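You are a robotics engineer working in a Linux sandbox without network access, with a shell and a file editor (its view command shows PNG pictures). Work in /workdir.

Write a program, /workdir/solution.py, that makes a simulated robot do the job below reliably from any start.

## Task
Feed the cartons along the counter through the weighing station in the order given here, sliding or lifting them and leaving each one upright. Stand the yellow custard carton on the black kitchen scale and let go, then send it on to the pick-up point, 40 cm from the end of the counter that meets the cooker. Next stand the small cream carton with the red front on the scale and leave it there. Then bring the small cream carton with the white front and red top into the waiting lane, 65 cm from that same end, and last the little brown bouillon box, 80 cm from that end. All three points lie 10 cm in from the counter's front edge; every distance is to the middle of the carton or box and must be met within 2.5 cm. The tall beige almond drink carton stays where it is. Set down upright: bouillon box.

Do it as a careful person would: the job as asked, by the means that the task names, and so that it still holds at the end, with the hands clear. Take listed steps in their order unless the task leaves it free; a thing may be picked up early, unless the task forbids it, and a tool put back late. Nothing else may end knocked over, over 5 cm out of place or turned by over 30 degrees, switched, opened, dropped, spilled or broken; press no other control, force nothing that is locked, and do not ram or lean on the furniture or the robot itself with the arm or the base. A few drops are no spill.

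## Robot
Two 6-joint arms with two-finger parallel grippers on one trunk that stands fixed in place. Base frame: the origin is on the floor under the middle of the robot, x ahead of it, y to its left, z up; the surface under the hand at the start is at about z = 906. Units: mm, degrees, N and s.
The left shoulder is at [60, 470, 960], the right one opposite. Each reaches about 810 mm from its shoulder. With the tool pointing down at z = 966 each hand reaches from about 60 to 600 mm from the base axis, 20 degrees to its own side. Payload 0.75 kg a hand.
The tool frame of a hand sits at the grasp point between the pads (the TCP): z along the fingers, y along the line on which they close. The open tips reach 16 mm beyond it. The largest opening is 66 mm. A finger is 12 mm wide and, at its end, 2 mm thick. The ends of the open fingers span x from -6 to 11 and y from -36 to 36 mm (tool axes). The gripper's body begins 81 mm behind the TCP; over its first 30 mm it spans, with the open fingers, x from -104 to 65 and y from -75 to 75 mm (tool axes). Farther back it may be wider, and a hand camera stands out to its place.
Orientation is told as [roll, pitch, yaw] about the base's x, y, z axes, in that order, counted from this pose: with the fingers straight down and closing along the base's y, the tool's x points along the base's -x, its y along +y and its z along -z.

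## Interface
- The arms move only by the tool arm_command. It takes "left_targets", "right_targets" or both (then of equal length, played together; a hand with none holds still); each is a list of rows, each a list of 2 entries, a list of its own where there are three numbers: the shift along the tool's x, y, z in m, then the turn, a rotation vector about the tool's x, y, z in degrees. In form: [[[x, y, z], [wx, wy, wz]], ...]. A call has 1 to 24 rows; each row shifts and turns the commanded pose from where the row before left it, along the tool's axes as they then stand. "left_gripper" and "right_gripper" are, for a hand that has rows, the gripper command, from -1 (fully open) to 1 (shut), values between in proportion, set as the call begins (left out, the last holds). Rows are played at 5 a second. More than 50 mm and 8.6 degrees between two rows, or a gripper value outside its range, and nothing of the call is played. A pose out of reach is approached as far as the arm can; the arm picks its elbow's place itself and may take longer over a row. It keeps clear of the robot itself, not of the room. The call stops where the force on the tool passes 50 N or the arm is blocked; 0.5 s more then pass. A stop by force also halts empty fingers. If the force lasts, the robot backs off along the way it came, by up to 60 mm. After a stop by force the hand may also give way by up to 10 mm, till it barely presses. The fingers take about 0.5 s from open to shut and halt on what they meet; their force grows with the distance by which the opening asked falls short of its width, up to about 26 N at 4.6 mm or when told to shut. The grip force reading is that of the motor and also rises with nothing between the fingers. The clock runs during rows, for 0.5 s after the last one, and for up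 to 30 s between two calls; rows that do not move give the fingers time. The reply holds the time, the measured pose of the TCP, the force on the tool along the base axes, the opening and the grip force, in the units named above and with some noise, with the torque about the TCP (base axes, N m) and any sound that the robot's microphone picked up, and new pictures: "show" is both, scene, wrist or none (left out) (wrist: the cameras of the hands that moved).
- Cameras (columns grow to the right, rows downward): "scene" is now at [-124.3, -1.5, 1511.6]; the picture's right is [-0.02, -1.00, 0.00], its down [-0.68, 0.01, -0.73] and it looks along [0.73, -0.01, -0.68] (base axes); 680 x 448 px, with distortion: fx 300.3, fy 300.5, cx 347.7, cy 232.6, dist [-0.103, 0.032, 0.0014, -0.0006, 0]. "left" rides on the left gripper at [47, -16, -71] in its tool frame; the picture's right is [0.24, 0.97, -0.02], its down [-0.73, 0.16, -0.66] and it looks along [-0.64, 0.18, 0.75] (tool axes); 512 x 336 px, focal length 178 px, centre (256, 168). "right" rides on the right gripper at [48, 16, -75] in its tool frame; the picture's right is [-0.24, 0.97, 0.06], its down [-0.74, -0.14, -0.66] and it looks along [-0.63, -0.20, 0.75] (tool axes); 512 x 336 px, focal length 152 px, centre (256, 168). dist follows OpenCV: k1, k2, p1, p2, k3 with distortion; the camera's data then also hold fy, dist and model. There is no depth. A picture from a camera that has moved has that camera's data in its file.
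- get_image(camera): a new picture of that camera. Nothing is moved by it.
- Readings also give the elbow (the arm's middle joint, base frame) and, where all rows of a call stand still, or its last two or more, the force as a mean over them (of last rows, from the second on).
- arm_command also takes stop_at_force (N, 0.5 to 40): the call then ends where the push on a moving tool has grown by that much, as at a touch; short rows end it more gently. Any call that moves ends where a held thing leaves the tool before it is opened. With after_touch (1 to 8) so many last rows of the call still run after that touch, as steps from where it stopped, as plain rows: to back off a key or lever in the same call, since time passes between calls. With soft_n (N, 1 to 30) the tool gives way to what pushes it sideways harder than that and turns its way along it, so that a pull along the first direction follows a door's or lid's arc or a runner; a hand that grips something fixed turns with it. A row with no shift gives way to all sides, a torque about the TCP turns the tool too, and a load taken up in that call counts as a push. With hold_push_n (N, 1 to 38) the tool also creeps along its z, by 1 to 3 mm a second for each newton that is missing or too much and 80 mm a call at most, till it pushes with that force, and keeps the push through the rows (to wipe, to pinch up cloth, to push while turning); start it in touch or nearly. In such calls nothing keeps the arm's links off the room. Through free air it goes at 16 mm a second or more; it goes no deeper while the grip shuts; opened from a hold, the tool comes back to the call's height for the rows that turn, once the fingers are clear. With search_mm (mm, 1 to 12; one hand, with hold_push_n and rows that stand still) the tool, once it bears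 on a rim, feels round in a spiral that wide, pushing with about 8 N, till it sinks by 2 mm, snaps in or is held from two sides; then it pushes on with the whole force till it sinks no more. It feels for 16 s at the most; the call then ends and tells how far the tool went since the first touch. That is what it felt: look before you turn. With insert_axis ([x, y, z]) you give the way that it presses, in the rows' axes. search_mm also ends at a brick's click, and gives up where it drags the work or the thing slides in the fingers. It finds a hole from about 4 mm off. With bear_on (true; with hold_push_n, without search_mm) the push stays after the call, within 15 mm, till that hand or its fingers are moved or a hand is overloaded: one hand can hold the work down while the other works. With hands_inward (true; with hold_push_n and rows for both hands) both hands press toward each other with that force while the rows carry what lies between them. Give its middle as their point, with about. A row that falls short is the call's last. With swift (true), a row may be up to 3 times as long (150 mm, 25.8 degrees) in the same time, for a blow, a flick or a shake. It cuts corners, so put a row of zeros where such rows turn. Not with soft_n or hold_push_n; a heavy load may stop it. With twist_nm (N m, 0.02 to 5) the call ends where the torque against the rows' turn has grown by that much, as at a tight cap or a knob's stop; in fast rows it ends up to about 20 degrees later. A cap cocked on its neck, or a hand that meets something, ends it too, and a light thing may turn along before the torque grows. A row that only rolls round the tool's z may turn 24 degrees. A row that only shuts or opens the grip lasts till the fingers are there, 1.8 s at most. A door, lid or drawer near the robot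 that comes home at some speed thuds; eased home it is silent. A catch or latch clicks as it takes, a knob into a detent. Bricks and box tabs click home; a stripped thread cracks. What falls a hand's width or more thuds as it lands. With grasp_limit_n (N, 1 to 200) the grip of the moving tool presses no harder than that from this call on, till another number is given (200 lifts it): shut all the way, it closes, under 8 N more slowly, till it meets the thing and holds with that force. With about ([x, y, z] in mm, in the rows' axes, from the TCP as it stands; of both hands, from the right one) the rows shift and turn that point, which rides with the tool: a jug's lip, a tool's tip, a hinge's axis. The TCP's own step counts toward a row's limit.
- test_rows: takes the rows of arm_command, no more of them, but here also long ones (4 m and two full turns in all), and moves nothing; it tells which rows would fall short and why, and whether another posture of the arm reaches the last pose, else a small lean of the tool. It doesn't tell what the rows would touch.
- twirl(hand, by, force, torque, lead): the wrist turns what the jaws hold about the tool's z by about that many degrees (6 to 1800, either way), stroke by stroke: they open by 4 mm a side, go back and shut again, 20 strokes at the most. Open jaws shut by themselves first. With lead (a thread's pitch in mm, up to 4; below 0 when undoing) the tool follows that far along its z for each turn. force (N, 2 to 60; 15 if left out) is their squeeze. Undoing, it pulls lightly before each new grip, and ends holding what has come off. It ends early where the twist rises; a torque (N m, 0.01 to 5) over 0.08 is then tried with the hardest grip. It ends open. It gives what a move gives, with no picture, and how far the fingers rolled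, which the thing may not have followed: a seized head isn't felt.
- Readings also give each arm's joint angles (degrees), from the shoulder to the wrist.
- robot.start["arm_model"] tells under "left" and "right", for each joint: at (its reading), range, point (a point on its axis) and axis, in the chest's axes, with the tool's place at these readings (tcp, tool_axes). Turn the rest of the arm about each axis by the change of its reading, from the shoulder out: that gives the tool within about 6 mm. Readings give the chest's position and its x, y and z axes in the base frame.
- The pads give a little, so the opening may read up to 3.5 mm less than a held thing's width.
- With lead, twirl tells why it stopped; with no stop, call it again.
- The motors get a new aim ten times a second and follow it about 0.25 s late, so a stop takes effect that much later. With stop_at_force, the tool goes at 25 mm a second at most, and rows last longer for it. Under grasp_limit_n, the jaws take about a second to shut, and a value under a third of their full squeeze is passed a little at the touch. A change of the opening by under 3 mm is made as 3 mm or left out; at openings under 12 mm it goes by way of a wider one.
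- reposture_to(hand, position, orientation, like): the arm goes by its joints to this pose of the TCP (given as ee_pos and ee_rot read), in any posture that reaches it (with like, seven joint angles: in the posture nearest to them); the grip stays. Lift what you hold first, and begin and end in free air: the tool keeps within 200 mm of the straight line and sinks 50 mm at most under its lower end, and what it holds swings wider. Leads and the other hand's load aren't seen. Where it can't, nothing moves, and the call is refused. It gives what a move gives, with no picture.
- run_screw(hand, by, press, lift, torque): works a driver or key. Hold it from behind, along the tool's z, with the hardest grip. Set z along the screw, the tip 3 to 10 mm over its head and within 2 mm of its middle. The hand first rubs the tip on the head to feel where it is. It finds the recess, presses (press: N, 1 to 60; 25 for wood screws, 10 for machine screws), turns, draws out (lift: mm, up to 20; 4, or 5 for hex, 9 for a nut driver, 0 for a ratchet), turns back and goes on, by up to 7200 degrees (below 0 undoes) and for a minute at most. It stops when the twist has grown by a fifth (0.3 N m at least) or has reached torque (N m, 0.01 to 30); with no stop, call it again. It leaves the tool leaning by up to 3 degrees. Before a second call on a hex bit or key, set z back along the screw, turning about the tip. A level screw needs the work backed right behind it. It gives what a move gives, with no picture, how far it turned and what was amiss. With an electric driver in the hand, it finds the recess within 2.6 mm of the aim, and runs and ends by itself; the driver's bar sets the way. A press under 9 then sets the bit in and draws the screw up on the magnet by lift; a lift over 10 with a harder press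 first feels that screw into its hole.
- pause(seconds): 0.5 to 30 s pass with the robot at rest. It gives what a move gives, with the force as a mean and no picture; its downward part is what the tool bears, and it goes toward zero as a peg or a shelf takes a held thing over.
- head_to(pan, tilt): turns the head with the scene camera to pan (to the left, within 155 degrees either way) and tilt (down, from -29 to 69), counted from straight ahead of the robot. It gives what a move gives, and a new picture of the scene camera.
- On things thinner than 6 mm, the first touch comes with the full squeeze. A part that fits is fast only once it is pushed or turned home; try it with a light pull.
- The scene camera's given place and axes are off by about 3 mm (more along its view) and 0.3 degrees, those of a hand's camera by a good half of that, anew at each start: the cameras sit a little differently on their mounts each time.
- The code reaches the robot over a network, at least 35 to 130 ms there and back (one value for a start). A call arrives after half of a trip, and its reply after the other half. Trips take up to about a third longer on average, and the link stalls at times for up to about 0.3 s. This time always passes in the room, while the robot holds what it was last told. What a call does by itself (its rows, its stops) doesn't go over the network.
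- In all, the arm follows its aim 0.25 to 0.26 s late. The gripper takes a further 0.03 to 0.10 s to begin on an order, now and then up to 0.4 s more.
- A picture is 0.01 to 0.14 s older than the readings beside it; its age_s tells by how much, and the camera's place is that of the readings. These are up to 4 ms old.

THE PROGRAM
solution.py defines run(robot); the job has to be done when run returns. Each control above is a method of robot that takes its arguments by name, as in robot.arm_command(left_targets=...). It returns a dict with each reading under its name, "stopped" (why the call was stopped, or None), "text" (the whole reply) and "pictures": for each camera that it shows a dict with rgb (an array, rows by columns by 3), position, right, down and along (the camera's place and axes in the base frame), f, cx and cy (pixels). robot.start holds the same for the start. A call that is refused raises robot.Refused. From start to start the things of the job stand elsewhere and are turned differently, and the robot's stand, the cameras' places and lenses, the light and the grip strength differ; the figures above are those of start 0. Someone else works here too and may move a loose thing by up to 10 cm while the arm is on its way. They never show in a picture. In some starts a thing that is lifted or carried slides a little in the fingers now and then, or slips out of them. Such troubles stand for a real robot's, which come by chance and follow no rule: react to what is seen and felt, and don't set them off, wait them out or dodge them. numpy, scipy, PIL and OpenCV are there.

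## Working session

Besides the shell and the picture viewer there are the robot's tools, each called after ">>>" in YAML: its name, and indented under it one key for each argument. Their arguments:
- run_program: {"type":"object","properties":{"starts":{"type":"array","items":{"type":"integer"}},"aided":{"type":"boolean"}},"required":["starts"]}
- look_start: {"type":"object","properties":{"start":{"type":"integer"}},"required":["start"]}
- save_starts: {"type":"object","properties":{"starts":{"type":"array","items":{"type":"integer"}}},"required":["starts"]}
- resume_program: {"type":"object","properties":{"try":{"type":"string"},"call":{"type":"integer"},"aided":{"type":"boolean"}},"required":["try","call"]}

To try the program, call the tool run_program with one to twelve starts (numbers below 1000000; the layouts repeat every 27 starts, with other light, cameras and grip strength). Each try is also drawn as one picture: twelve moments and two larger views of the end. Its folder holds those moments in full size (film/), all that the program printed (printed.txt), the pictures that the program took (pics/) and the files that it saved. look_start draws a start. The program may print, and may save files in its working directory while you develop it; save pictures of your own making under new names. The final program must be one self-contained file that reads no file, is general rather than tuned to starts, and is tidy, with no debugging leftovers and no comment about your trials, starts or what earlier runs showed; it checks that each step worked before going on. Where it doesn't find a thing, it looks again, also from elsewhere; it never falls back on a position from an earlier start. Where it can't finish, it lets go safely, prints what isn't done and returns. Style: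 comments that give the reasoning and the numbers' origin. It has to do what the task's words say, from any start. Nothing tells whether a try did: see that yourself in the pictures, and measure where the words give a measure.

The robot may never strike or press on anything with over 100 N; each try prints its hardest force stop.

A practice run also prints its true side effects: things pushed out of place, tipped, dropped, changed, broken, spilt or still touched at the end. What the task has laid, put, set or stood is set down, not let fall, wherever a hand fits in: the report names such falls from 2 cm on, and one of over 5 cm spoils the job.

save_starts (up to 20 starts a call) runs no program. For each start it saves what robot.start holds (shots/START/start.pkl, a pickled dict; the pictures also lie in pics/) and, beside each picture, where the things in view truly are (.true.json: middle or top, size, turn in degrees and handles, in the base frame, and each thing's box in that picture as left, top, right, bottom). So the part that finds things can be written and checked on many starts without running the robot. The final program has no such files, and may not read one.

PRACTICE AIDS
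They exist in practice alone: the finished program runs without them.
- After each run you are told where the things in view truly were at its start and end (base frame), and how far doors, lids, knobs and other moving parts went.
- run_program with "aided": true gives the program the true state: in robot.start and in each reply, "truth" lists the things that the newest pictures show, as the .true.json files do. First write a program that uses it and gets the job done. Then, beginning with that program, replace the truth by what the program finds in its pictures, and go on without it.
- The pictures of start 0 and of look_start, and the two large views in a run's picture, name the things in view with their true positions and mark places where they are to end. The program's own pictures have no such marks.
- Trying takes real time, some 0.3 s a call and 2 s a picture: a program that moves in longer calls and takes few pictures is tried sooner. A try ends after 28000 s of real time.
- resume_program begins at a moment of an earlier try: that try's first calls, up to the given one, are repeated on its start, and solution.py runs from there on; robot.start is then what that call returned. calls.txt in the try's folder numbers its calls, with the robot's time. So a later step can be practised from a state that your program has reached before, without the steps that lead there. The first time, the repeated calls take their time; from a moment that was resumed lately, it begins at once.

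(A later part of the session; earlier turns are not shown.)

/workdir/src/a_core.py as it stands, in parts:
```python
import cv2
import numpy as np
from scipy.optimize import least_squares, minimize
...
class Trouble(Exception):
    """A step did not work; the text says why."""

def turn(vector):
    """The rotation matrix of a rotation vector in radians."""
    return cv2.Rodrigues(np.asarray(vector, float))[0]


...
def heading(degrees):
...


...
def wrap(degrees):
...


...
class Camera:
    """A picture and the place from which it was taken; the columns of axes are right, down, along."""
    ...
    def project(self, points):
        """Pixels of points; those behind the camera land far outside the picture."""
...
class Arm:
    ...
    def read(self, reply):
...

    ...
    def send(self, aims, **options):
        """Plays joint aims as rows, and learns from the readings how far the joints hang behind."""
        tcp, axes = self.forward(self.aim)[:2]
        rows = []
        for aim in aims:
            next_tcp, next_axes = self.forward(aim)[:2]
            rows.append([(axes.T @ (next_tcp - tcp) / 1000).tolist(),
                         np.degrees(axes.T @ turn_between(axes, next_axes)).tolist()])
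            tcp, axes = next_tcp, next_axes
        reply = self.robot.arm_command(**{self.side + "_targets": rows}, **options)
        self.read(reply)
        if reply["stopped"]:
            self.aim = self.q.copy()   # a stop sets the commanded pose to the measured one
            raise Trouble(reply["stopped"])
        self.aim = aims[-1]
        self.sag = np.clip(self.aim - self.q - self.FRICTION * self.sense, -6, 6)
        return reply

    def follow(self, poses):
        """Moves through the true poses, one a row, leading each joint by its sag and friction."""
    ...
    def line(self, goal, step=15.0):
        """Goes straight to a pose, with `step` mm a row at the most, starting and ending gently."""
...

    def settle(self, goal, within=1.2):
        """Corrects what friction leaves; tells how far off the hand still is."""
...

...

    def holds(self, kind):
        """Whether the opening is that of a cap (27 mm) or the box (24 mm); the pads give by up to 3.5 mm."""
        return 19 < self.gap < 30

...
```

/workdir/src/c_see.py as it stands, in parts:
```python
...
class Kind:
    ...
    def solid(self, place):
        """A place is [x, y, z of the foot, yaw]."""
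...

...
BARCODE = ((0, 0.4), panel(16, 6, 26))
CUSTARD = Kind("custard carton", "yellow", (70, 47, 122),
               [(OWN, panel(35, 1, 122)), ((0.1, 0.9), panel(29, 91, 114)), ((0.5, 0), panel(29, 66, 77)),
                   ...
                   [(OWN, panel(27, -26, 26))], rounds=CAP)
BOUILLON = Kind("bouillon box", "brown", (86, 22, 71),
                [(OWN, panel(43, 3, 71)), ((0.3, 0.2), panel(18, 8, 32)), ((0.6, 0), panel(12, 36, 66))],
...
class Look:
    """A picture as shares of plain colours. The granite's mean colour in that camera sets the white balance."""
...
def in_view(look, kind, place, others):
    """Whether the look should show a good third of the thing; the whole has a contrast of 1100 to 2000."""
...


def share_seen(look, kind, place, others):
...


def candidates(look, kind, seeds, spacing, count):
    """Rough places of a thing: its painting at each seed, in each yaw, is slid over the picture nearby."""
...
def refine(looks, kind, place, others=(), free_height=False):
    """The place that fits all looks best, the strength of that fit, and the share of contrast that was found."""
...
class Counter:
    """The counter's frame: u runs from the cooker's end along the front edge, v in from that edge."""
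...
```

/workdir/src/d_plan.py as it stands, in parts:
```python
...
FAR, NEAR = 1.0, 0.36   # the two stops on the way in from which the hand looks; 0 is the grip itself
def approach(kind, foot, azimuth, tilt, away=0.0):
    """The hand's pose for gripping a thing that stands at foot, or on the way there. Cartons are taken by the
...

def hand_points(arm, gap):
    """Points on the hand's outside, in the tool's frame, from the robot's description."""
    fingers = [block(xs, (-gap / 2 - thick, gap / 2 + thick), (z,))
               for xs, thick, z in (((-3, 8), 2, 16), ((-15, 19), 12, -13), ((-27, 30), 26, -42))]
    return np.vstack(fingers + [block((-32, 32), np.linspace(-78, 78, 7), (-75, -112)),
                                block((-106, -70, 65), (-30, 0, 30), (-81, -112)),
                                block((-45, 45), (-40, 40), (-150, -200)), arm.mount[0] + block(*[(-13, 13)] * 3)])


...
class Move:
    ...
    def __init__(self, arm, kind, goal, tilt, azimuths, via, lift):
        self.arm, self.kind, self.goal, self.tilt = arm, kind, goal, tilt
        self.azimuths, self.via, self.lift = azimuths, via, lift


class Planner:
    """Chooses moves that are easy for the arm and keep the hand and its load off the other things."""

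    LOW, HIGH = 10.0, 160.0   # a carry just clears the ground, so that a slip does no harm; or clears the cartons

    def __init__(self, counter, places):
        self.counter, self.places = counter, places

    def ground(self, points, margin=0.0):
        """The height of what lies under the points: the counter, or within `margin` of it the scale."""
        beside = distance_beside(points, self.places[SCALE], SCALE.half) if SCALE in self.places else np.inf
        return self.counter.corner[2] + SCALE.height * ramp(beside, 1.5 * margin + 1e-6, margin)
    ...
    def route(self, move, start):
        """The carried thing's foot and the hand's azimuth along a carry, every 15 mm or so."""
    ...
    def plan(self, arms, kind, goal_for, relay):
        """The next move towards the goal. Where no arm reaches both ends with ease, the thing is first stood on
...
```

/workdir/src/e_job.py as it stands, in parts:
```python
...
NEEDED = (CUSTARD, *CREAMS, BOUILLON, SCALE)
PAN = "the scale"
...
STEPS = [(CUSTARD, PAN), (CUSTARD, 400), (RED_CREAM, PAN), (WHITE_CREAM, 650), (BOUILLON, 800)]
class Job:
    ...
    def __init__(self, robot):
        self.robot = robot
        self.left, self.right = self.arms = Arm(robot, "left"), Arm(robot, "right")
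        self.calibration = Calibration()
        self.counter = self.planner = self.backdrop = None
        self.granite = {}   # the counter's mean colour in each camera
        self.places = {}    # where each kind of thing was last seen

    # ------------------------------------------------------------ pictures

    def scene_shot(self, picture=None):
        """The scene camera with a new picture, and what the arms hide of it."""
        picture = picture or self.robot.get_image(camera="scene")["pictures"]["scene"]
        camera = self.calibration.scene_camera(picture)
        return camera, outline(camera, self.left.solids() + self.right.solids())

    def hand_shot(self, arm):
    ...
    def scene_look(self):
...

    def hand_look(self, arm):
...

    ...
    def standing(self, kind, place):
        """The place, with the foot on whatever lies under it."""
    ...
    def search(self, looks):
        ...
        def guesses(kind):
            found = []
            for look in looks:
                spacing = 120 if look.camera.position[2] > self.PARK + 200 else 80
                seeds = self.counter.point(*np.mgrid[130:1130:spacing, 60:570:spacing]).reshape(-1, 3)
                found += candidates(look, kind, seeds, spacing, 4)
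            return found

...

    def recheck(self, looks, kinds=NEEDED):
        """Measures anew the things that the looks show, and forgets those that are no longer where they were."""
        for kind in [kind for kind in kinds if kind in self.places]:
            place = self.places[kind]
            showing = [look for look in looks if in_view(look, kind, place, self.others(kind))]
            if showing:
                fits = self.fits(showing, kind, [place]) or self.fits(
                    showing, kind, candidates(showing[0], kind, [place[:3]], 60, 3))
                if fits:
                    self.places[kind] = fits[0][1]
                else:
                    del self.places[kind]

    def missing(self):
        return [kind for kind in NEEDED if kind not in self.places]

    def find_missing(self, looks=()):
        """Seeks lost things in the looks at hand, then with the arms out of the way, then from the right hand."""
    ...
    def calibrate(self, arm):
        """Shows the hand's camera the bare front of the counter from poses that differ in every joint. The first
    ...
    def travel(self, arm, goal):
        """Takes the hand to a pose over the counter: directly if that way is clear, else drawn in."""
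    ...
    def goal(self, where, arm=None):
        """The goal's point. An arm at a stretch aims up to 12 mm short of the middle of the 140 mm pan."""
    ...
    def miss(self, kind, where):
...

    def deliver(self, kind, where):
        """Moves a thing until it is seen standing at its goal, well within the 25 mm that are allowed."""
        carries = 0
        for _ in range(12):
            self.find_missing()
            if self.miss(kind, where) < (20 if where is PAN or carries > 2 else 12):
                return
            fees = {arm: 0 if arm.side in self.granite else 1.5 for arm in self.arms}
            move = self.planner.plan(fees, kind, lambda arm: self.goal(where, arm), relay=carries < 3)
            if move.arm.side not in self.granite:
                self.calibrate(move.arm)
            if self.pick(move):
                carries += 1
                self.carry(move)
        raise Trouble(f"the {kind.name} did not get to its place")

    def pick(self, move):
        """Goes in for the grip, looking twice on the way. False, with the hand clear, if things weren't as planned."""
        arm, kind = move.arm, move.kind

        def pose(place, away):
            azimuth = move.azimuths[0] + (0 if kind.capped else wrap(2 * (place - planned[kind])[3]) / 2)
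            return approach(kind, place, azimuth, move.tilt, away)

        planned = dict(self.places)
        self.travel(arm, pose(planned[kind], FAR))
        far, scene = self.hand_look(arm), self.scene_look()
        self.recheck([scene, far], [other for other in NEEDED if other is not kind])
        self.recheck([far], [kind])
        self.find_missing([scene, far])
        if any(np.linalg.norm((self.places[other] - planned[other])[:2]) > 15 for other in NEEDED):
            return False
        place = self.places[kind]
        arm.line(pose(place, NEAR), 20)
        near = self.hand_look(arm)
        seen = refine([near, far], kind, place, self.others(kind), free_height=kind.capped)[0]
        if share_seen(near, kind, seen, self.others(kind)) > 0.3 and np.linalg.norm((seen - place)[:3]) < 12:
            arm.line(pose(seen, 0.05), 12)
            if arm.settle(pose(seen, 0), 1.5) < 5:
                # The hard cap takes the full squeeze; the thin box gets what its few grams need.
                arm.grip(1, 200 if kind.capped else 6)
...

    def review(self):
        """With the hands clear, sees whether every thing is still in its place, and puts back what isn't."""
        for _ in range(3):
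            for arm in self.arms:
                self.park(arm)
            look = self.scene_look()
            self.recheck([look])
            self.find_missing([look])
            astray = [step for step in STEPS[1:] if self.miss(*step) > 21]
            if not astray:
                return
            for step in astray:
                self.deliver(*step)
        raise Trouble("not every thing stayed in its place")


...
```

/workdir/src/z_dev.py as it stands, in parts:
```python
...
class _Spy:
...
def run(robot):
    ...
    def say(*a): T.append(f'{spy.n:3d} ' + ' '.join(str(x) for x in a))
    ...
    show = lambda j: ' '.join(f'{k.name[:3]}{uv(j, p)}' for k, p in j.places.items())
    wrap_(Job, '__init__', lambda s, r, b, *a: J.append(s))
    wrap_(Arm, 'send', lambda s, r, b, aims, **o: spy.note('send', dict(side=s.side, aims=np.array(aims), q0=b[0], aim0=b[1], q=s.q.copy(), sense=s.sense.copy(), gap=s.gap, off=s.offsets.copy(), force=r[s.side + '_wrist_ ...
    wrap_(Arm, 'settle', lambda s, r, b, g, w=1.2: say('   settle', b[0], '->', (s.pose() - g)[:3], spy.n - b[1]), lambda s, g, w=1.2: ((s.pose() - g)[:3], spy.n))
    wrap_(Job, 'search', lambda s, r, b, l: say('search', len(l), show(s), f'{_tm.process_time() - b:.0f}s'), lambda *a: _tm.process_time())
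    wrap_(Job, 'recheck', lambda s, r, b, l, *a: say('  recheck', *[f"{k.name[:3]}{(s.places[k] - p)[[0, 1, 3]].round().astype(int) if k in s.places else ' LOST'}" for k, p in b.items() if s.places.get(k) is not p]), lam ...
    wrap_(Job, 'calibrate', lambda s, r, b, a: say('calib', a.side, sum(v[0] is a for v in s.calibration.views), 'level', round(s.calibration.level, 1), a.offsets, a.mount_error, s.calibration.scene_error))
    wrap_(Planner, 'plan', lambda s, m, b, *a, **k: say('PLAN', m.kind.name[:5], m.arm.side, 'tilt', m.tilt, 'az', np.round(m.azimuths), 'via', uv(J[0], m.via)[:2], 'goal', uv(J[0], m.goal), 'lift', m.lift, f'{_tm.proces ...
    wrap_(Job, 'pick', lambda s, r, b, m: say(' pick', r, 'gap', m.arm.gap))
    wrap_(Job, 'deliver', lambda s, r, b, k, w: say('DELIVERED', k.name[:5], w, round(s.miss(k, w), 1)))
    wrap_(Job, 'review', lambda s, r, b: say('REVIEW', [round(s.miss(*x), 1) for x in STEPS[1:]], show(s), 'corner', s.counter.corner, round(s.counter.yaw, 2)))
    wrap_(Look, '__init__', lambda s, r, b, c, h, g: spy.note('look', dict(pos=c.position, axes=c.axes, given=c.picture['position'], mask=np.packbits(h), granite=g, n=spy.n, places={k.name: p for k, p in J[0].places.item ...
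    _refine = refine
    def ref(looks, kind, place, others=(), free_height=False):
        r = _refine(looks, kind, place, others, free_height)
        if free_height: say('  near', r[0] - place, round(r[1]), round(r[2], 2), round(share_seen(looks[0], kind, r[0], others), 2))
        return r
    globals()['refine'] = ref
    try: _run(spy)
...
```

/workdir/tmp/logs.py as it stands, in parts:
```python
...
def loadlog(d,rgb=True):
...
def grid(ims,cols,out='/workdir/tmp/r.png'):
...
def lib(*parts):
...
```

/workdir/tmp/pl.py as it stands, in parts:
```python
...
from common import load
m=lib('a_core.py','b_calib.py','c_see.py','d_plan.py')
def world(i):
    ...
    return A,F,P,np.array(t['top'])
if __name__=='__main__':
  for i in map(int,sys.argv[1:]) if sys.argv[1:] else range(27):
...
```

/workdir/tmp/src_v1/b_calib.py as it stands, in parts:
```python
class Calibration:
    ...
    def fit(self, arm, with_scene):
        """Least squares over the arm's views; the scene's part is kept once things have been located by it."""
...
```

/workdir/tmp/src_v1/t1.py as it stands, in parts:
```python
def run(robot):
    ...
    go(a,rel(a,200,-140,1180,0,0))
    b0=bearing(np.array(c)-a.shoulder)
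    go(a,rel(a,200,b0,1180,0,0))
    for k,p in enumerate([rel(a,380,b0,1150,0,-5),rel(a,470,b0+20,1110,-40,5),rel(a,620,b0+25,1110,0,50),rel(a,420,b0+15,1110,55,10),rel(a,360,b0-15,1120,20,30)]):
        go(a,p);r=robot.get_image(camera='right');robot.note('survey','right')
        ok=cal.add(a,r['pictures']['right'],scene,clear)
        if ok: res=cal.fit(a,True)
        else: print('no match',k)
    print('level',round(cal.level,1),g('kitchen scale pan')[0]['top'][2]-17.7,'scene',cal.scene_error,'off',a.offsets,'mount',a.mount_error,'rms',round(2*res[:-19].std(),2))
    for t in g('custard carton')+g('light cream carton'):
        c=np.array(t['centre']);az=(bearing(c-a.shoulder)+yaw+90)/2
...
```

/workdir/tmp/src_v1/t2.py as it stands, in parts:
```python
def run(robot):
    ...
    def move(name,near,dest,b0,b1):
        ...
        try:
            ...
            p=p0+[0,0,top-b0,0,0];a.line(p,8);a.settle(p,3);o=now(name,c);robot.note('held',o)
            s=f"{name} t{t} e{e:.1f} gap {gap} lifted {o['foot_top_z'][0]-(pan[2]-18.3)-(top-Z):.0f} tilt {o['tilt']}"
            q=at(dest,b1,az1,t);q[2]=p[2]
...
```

View /workdir/tmp/r.png

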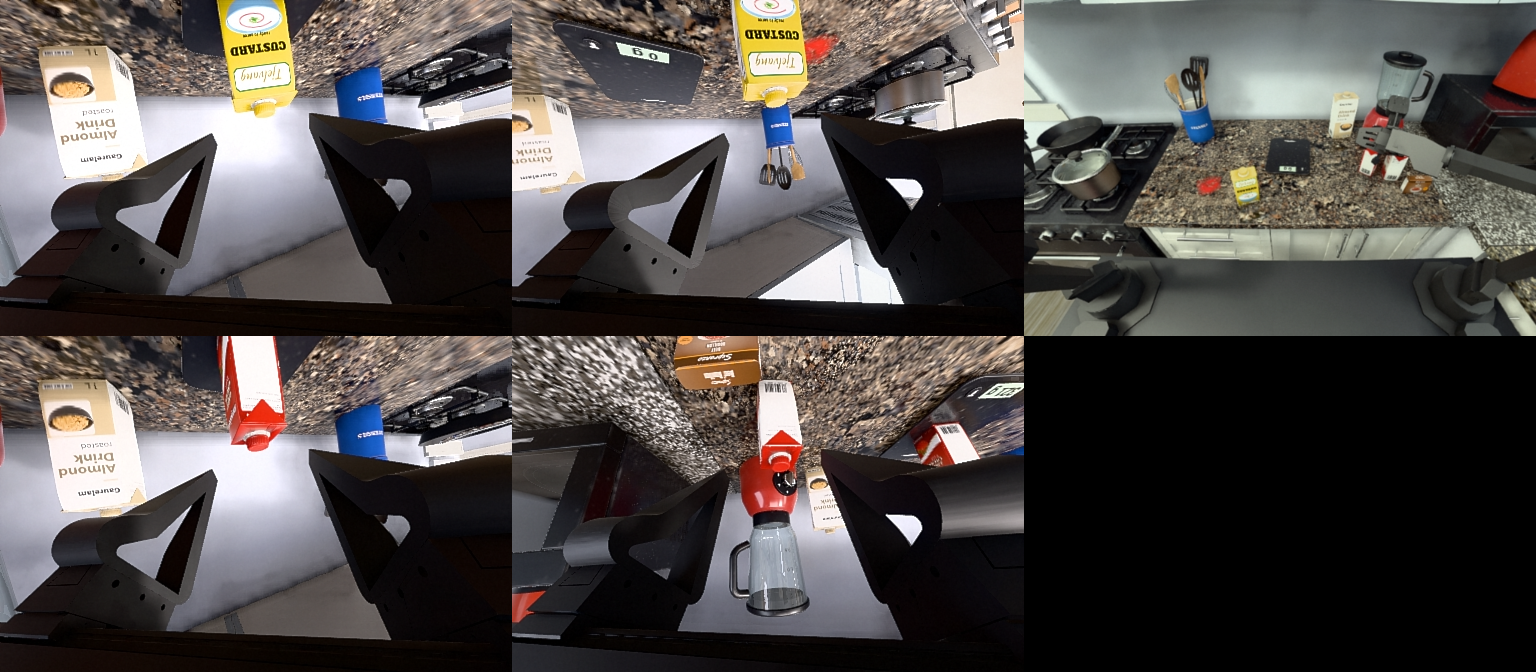

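```bash
cd /workdir && cat > tmp/lk.py <<'E'
import sys;sys.path.insert(0,'/workdir/tmp')
from logs import *
m=lib('a_core.py','b_calib.py','c_see.py','d_plan.py','e_job.py')
KINDS={k.name:k for k in (m.CUSTARD,m.RED_CREAM,m.WHITE_CREAM,m.BOUILLON,m.SCALE,m.ALMOND,m.BLENDER)}
def looks(d):
    """yields (n, Look, places before, truth list, camname)"""
    L=loadlog(d);pics=[];n=-1;out=[]
    for name,kw,r in L:
        if name!='note':
            n+=1
            for c,p in r['pictures'].items(): pics.append((n,c,p,r.get('truth')))
        elif kw=='look':
            k,c,p,t=[x for x in pics if np.allclose(x[2]['position'],r['given'])][-1]
            cam=m.Camera(p,r['pos'],r['axes']);h,w=p['rgb'].shape[:2]
            out.append(dict(n=k,cam=c,look=m.Look(cam,np.unpackbits(r['mask'])[:h*w].reshape(h,w),r['granite']),places={KINDS[a]:b for a,b in r['places'].items()},truth=t,counter=m.Counter(*r['counter'])))
    return out
def tplaces(truth,near=None):
    out=[]
    for t in truth or []:
        if 'centre' in t and t['name'] in('custard carton','light cream carton','bouillon box','kitchen scale') or t['name'].startswith('almond'):
            out.append((t['name'],np.r_[t['centre'][:2],t['foot_top_z'][0]+1,t['yaw']]))
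    return out
def draw(im,cam,kind,place,col,z=1):
    s=kind.solid(place).copy()
    if kind.capped: s[1::2,2]=place[2]+121.5
    P=cam.project(s)
    for a in range(8):
        for b in (1,2,4):
            if not a&b and P[[a,a|b]].min()>-3000: cv2.line(im,tuple((P[a]*z*16).astype(int)),tuple((P[a|b]*z*16).astype(int)),col,1,cv2.LINE_AA,4)
    if kind.capped:
        r=cam.project(place[:3]+13*m.heading(np.arange(0,360,20.))+m.CAP_TOP*m.UP)
        if r.min()>-3000: cv2.polylines(im,[(r*z*16).astype(np.int32)],True,col,1,cv2.LINE_AA,4)
def overlay(v,z=1.5,places=None):
    cam=v['look'].camera;im=cv2.resize(cam.picture['rgb'],None,fx=z,fy=z,interpolation=cv2.INTER_CUBIC)
    for k,p in (places or v['places']).items():
        if k is not m.BLENDER: draw(im,cam,k,p,(0,255,255),z)
    for name,p in tplaces(v['truth']):
        k={'cus':m.CUSTARD,'lig':m.RED_CREAM,'bou':m.BOUILLON,'kit':m.SCALE,'alm':m.ALMOND}[name[:3]]
        draw(im,cam,k,p,(0,255,0),z)
    cv2.putText(im,str(v['n']),(5,20),0,.7,(255,0,255),2)
    return im
if __name__=='__main__':
    V=looks(sys.argv[1]);ns=[int(a) for a in sys.argv[2:]]
    grid([overlay(v,1.5 if v['cam']!='scene' else 1.125) for v in V if v['n'] in ns],2)
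E
python3 tmp/lk.py runs/011_start0 42 86 128 146
```

```text
(no output)
```

View /workdir/tmp/r.png

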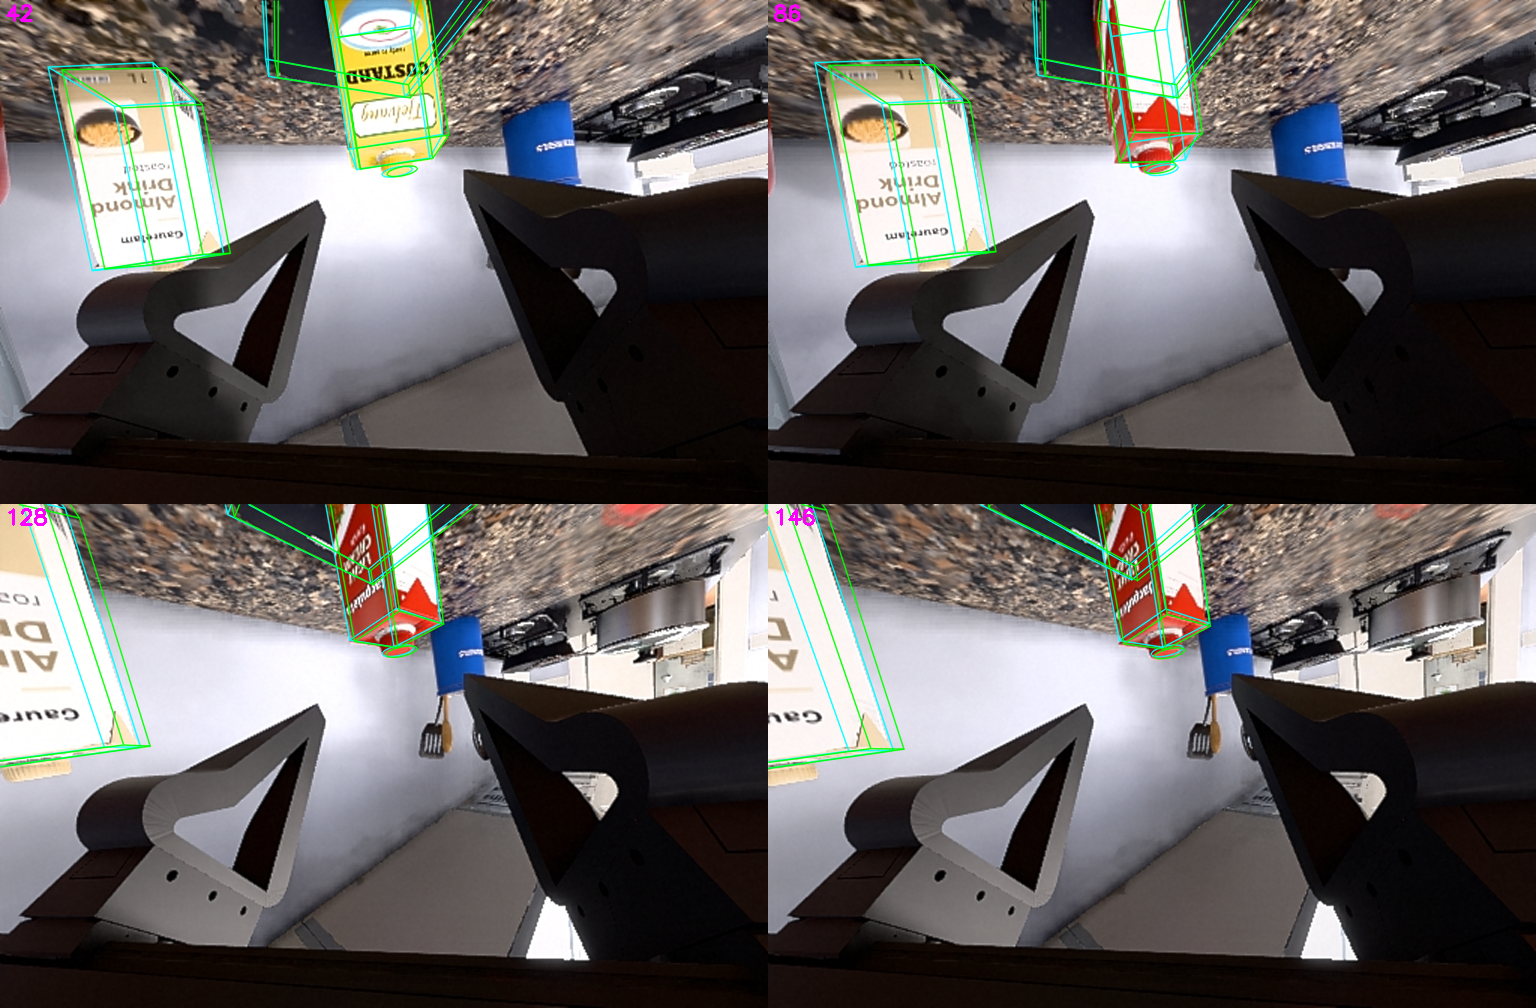

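```bash
cd /workdir && cat > tmp/ev10.py <<'E'
from lk import *
import time
V=looks(sys.argv[1]);rng=np.random.default_rng(0)
def true_of(v,kind):
    nm={m.CUSTARD:'cus',m.RED_CREAM:'lig',m.WHITE_CREAM:'lig',m.BOUILLON:'bou'}[kind]
    c=[p for n,p in tplaces(v['truth']) if n[:3]==nm and np.linalg.norm((p-v['places'][kind])[:2])<30]
    return c[0] if c else None
res={0:[],1:[],2:[]};tt={0:0,1:0,2:0}
for v in V:
    if v['cam']=='scene' or len(v['places'])<6 or v['n']<20: continue
    for kind in (m.CUSTARD,m.RED_CREAM,m.WHITE_CREAM,m.BOUILLON):
        t=true_of(v,kind)
        if t is None: continue
        cam=v['look'].camera
        if np.linalg.norm(t[:3]-cam.position)>330 or abs(cam.project(t[:3]+100*m.UP)[0]-270)>70: continue
        t[2]=v['places'][kind][2]
        oth=[k.solid(p) for k,p in v['places'].items() if k not in(kind,m.SCALE,m.BLENDER)]
        ref,s0,sh=m.refine([v['look']],kind,t,oth)
        for r in range(4):
            g=t+np.r_[rng.normal(0,11,2),0,rng.normal(0,15)]
            t0=time.time();a=m.refine([v['look']],kind,g,oth);tt[0]+=time.time()-t0
            t0=time.time();b=max([a]+[m.refine([v['look']],kind,c,oth) for c in m.candidates(v['look'],kind,[g[:3]],50,2)],key=lambda x:x[1]);tt[1]+=time.time()-t0
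            t0=time.time();c=max([a]+[m.refine([v['look']],kind,a[0]+[0,0,0,d],oth) for d in(-20,20)],key=lambda x:x[1]);tt[2]+=time.time()-t0
            for i,x in enumerate((a,b,c)): res[i].append((np.linalg.norm((x[0]-ref)[:2]),x[1]/s0))
        print(v['n'],kind.name[:5],(ref-t).round(1),round(s0),round(sh,2),[[round(res[i][-k][0]) for k in(1,2,3,4)] for i in range(3)])
for i in res:
    r=np.array(res[i]);print(i,(r[:,0]>5).mean(),tt[i]/len(r))
E
cd tmp && python3 ev10.py ../runs/011_start0
```

```text
21 custa [-5.  -4.2  0.   1. ] 40 0.83 [[1, 36, 1, 0], [1, 1, 1, 1], [1, 36, 1, 0]]
24 custa [-6.  -5.3  0.  -2.1] 36 0.88 [[37, 0, 0, 0], [1, 1, 0, 0], [38, 0, 0, 0]]
42 custa [-0.9 -4.4  0.   1.5] 42 0.86 [[0, 0, 0, 0], [0, 0, 1, 0], [0, 0, 0, 0]]
44 custa [-0.8 -4.8  0.   3.5] 40 0.82 [[8, 34, 1, 1], [1, 0, 1, 1], [0, 3, 1, 0]]
47 custa [ 0.3 -4.3  0.   1. ] 38 0.92 [[0, 1, 0, 27], [0, 1, 0, 0], [1, 1, 0, 43]]
59 custa [-0.4 -5.   0.   1.5] 40 0.81 [[0, 34, 0, 0], [0, 0, 0, 0], [0, 34, 0, 0]]
61 red-f [-2.3 -2.8  0.   3.5] 32 0.78 [[2, 27, 0, 0], [0, 0, 0, 0], [0, 27, 0, 1]]
61 white [-4.8 -2.7  0.  -0.4] 32 0.7 [[0, 40, 21, 0], [0, 1, 1, 1], [0, 40, 0, 1]]
64 red-f [-0.5  0.9  0.  16.7] 23 0.63 [[7, 7, 7, 7], [7, 7, 7, 7], [7, 7, 8, 7]]
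86 red-f [-2.1 -5.7  0.  -1.7] 34 0.76 [[18, 10, 1, 0], [1, 1, 1, 0], [19, 0, 1, 1]]
88 white [-3.9 -3.   0.   5.6] 28 0.76 [[2, 0, 1, 1], [2, 1, 1, 1], [1, 0, 0, 1]]
88 bouil [-4.1 -3.8  0.   0.1] 22 0.61 [[10, 17, 21, 21], [0, 19, 2, 0], [10, 7, 18, 16]]
91 white [-4.5 -4.1  0.   0.8] 30 0.83 [[0, 0, 0, 0], [0, 0, 0, 0], [0, 0, 0, 0]]
105 white [-1.6 -3.5  0.   2. ] 29 0.81 [[0, 1, 0, 0], [0, 1, 0, 1], [0, 1, 0, 1]]
108 bouil [-4.4 -4.   0.  -0.2] 25 0.71 [[33, 0, 14, 34], [1, 0, 1, 1], [35, 0, 15, 40]]
111 bouil [-4.6 -3.6  0.  -0.8] 25 0.7 [[0, 0, 0, 0], [0, 0, 0, 0], [0, 0, 0, 0]]
122 white [-1.8 -5.2  0.   1.4] 15 0.51 [[2, 1, 1, 0], [1, 1, 1, 1], [0, 0, 1, 1]]
122 bouil [-2.1 -3.8  0.  -0.8] 26 0.73 [[0, 62, 0, 0], [0, 1, 0, 0], [0, 58, 0, 0]]
128 red-f [-3.3 -8.7  0.  -2.2] 34 0.77 [[28, 0, 40, 0], [0, 0, 0, 0], [28, 0, 29, 0]]
131 red-f [-3.  -7.9  0.  -2.4] 29 0.78 [[22, 3, 0, 1], [0, 1, 0, 1], [2, 1, 1, 1]]
146 red-f [-2.4 -8.1  0.  -1.8] 33 0.74 [[0, 32, 75, 5], [0, 27, 0, 0], [0, 30, 74, 5]]
0 0.3333333333333333 0.026195108890533447
1 0.07142857142857142 0.06154808543977283
2 0.27380952380952384 0.051402333236875986
```

```bash
cd /workdir && python3 - <<'E'
s=open('src/e_job.py').read()
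a=s.index('    def recheck(self');b=s.index('    def missing(self')
s=s[:a]+'''    def recheck(self, looks, kinds=NEEDED):
        """Measures anew the things that the looks show, and forgets those that are no longer where they were."""
        for kind in [kind for kind in kinds if kind in self.places]:
            place = self.places[kind]
            showing = [look for look in looks if in_view(look, kind, place, self.others(kind))]
            if showing:
                fits = self.fits(showing, kind, [place] + candidates(showing[0], kind, [place[:3]], 50, 3))
                if fits:
                    self.places[kind] = fits[0][1]
                else:
                    del self.places[kind]

'''+s[b:]
a=s.index('    def deliver(self');b=s.index('    def review(self')
s=s[:a]+'''    def deliver(self, kind, where):
        """Moves a thing until it is seen standing at its goal, well within the 25 mm that are allowed."""
        carries = 0
        for _ in range(14):
            self.find_missing()
            if self.miss(kind, where) < (25 if where is PAN else 12 if carries < 3 else 20):
                return
            fees = {arm: 0 if arm.side in self.granite else 1.5 for arm in self.arms}
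            move = self.planner.plan(fees, kind, lambda arm: self.goal(where, arm), relay=carries < 4)
            try:
                if move.arm.side not in self.granite:
                    self.calibrate(move.arm)
                far = self.look_over(move)
                if not far:
                    continue
                if self.pick(move, far):
                    carries += 1
                    self.carry(move)
            except Stop as stop:
                print(f"The {move.arm.side} arm stopped while moving the {kind.name}: {stop}")
            self.let_go(move)
        raise Trouble(f"the {kind.name} did not get to its place")

    def look_over(self, move):
        """Brings the hand near the thing and gives its look, or None if things no longer stand as planned."""
        arm, kind, planned = move.arm, move.kind, dict(self.places)
        self.travel(arm, move.pose(planned[kind], FAR))
        far, scene = self.hand_look(arm), self.scene_look()
        self.recheck([scene, far], [other for other in NEEDED if other is not kind])
        self.recheck([far], [kind])
        self.find_missing([scene, far])
        moved = max(np.linalg.norm((self.places[other] - planned[other])[:2]) for other in NEEDED)
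        return far if moved < 15 and np.linalg.norm((arm.pose() - move.pose(planned[kind], FAR))[:3]) < 30 else None

    def pick(self, move, far):
        """Goes in for the grip, with a last look on the way; tells whether the thing is held."""
        arm, kind, place = move.arm, move.kind, self.places[move.kind]
        arm.line(move.pose(place, NEAR), 20)
        near, others = self.hand_look(arm), self.others(kind)
        seen = max((refine([near, far], kind, guess, others, free_height=kind.capped)
                    for guess in [place] + candidates(near, kind, [place[:3]], 30, 2)), key=lambda fit: fit[1])[0]
        if share_seen(near, kind, seen, others) < 0.3 or np.linalg.norm((seen - place)[:3]) > 12:
            return False
        self.places[kind] = self.standing(kind, seen)
        arm.line(move.pose(seen, 0.05), 12)
        if arm.settle(move.pose(seen, 0), 1.5) > 5:
            return False
        arm.grip(1, 200 if kind.capped else 6)   # the hard cap takes the full squeeze, the thin box only a little
        return arm.holds()

    def carry(self, move):
        """Lifts the thing just clear, takes it along its route and sets it down."""
        arm, kind, start = move.arm, move.kind, self.places[move.kind]
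        grip = arm.pose()
        feet, azimuths = self.planner.route(move, start)
        azimuths += wrap(grip[3] - azimuths[0])
        poses = np.array([approach(kind, foot, azimuth, grip[4]) for foot, azimuth in zip(feet, azimuths)])
        poses[:, 2] += grip[2] - approach(kind, start, grip[3], grip[4])[2]
        lifted, down = np.r_[grip[:2], poses[0, 2], grip[3:]], poses[-1] - np.r_[0, 0, move.lift + 1, 0, 0]
        try:
            arm.line(lifted, 6)
            arm.settle(lifted, 3)
            for part in np.array_split(poses[1:], 1 + len(poses) // 12):
                arm.follow(part)
            arm.settle(poses[-1], 4)
            arm.line(down, 6)
            arm.settle(down, 2.5)
        finally:
            now = arm.pose()
            self.places[kind] = self.standing(kind, np.r_[foot_under(kind, now), start[3] + now[3] - grip[3]])

    def let_go(self, move):
        """Opens the hand, draws it back, and looks where the thing stands. After a stop on the way, the thing
        is first lowered to the ground right where it is."""
        arm, kind, now = move.arm, move.kind, move.arm.pose()
        foot = self.standing(kind, np.r_[foot_under(kind, now), 0])
        with suppress(Stop):
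            if arm.holds() and foot_under(kind, now)[2] > foot[2] + 6:
                arm.line(approach(kind, foot, now[3], now[4]), 6)
        with suppress(Stop):
            arm.grip(-1)
        if np.linalg.norm((foot - self.places[kind])[:2]) < 60:
            with suppress(Stop):
                arm.line(approach(kind, self.places[kind], now[3], now[4], FAR), 20)
        if arm.side in self.granite:
            look = self.hand_look(arm)
            self.recheck([look], [kind])
            self.find_missing([look])

'''+s[b:]
s=s.replace("astray = [step for step in STEPS[1:] if self.miss(*step) > 21]","astray = [(kind, where) for kind, where in STEPS[1:] if self.miss(kind, where) > (35 if where is PAN else 20)]")
open('src/e_job.py','w').write(s)

s=open('src/a_core.py').read()
s=s.replace('import cv2\n','from contextlib import suppress\n\nimport cv2\n',1)
s=s.replace('''def turn(vector):''','''class Stop(Trouble):
    """The robot ended a move early: at a force, or as a held thing left the hand."""


def turn(vector):''',1)
s=s.replace('raise Trouble(reply["stopped"])','raise Stop(reply["stopped"])')
s=s.replace('def holds(self, kind):','def holds(self):')
open('src/a_core.py','w').write(s)

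s=open('src/d_plan.py').read()
s=s.replace('''def hand_points(arm, gap):''','''def foot_under(kind, pose):
    """Where the foot of a thing is that the hand holds in this pose."""
    return pose[:3] - approach(kind, np.zeros(3), pose[3], pose[4])[:3]


def hand_points(arm, gap):''')
s=s.replace('''        self.azimuths, self.via, self.lift = azimuths, via, lift
''','''        self.azimuths, self.via, self.lift = azimuths, via, lift

    def pose(self, place, away):
        """The pose on the way to the grip. The hand lines up with the box as it was seen last."""
        lined_up = 0 if self.kind.capped else wrap(2 * (place[3] - self.azimuths[0])) / 2
        return approach(self.kind, place, self.azimuths[0] + lined_up, self.tilt, away)
''')
s=s.replace('LOW, HIGH = 10.0, 160.0','LOW, HIGH = 14.0, 160.0')
open('src/d_plan.py','w').write(s)

s=open('src/z_dev.py').read()
s=s.replace("lambda s, r, b, m: say(' pick', r, 'gap', m.arm.gap))","lambda s, r, b, m, f: say(' pick', r, 'gap', m.arm.gap))")
s=s.replace("[round(s.miss(*x), 1) for x in STEPS[1:]]","[round(float(s.miss(*x)), 1) for x in STEPS[1:]]")
open('src/z_dev.py','w').write(s)
E
./build.sh a_core.py b_calib.py c_see.py d_plan.py e_job.py z_dev.py
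```

```text
(no output)
```

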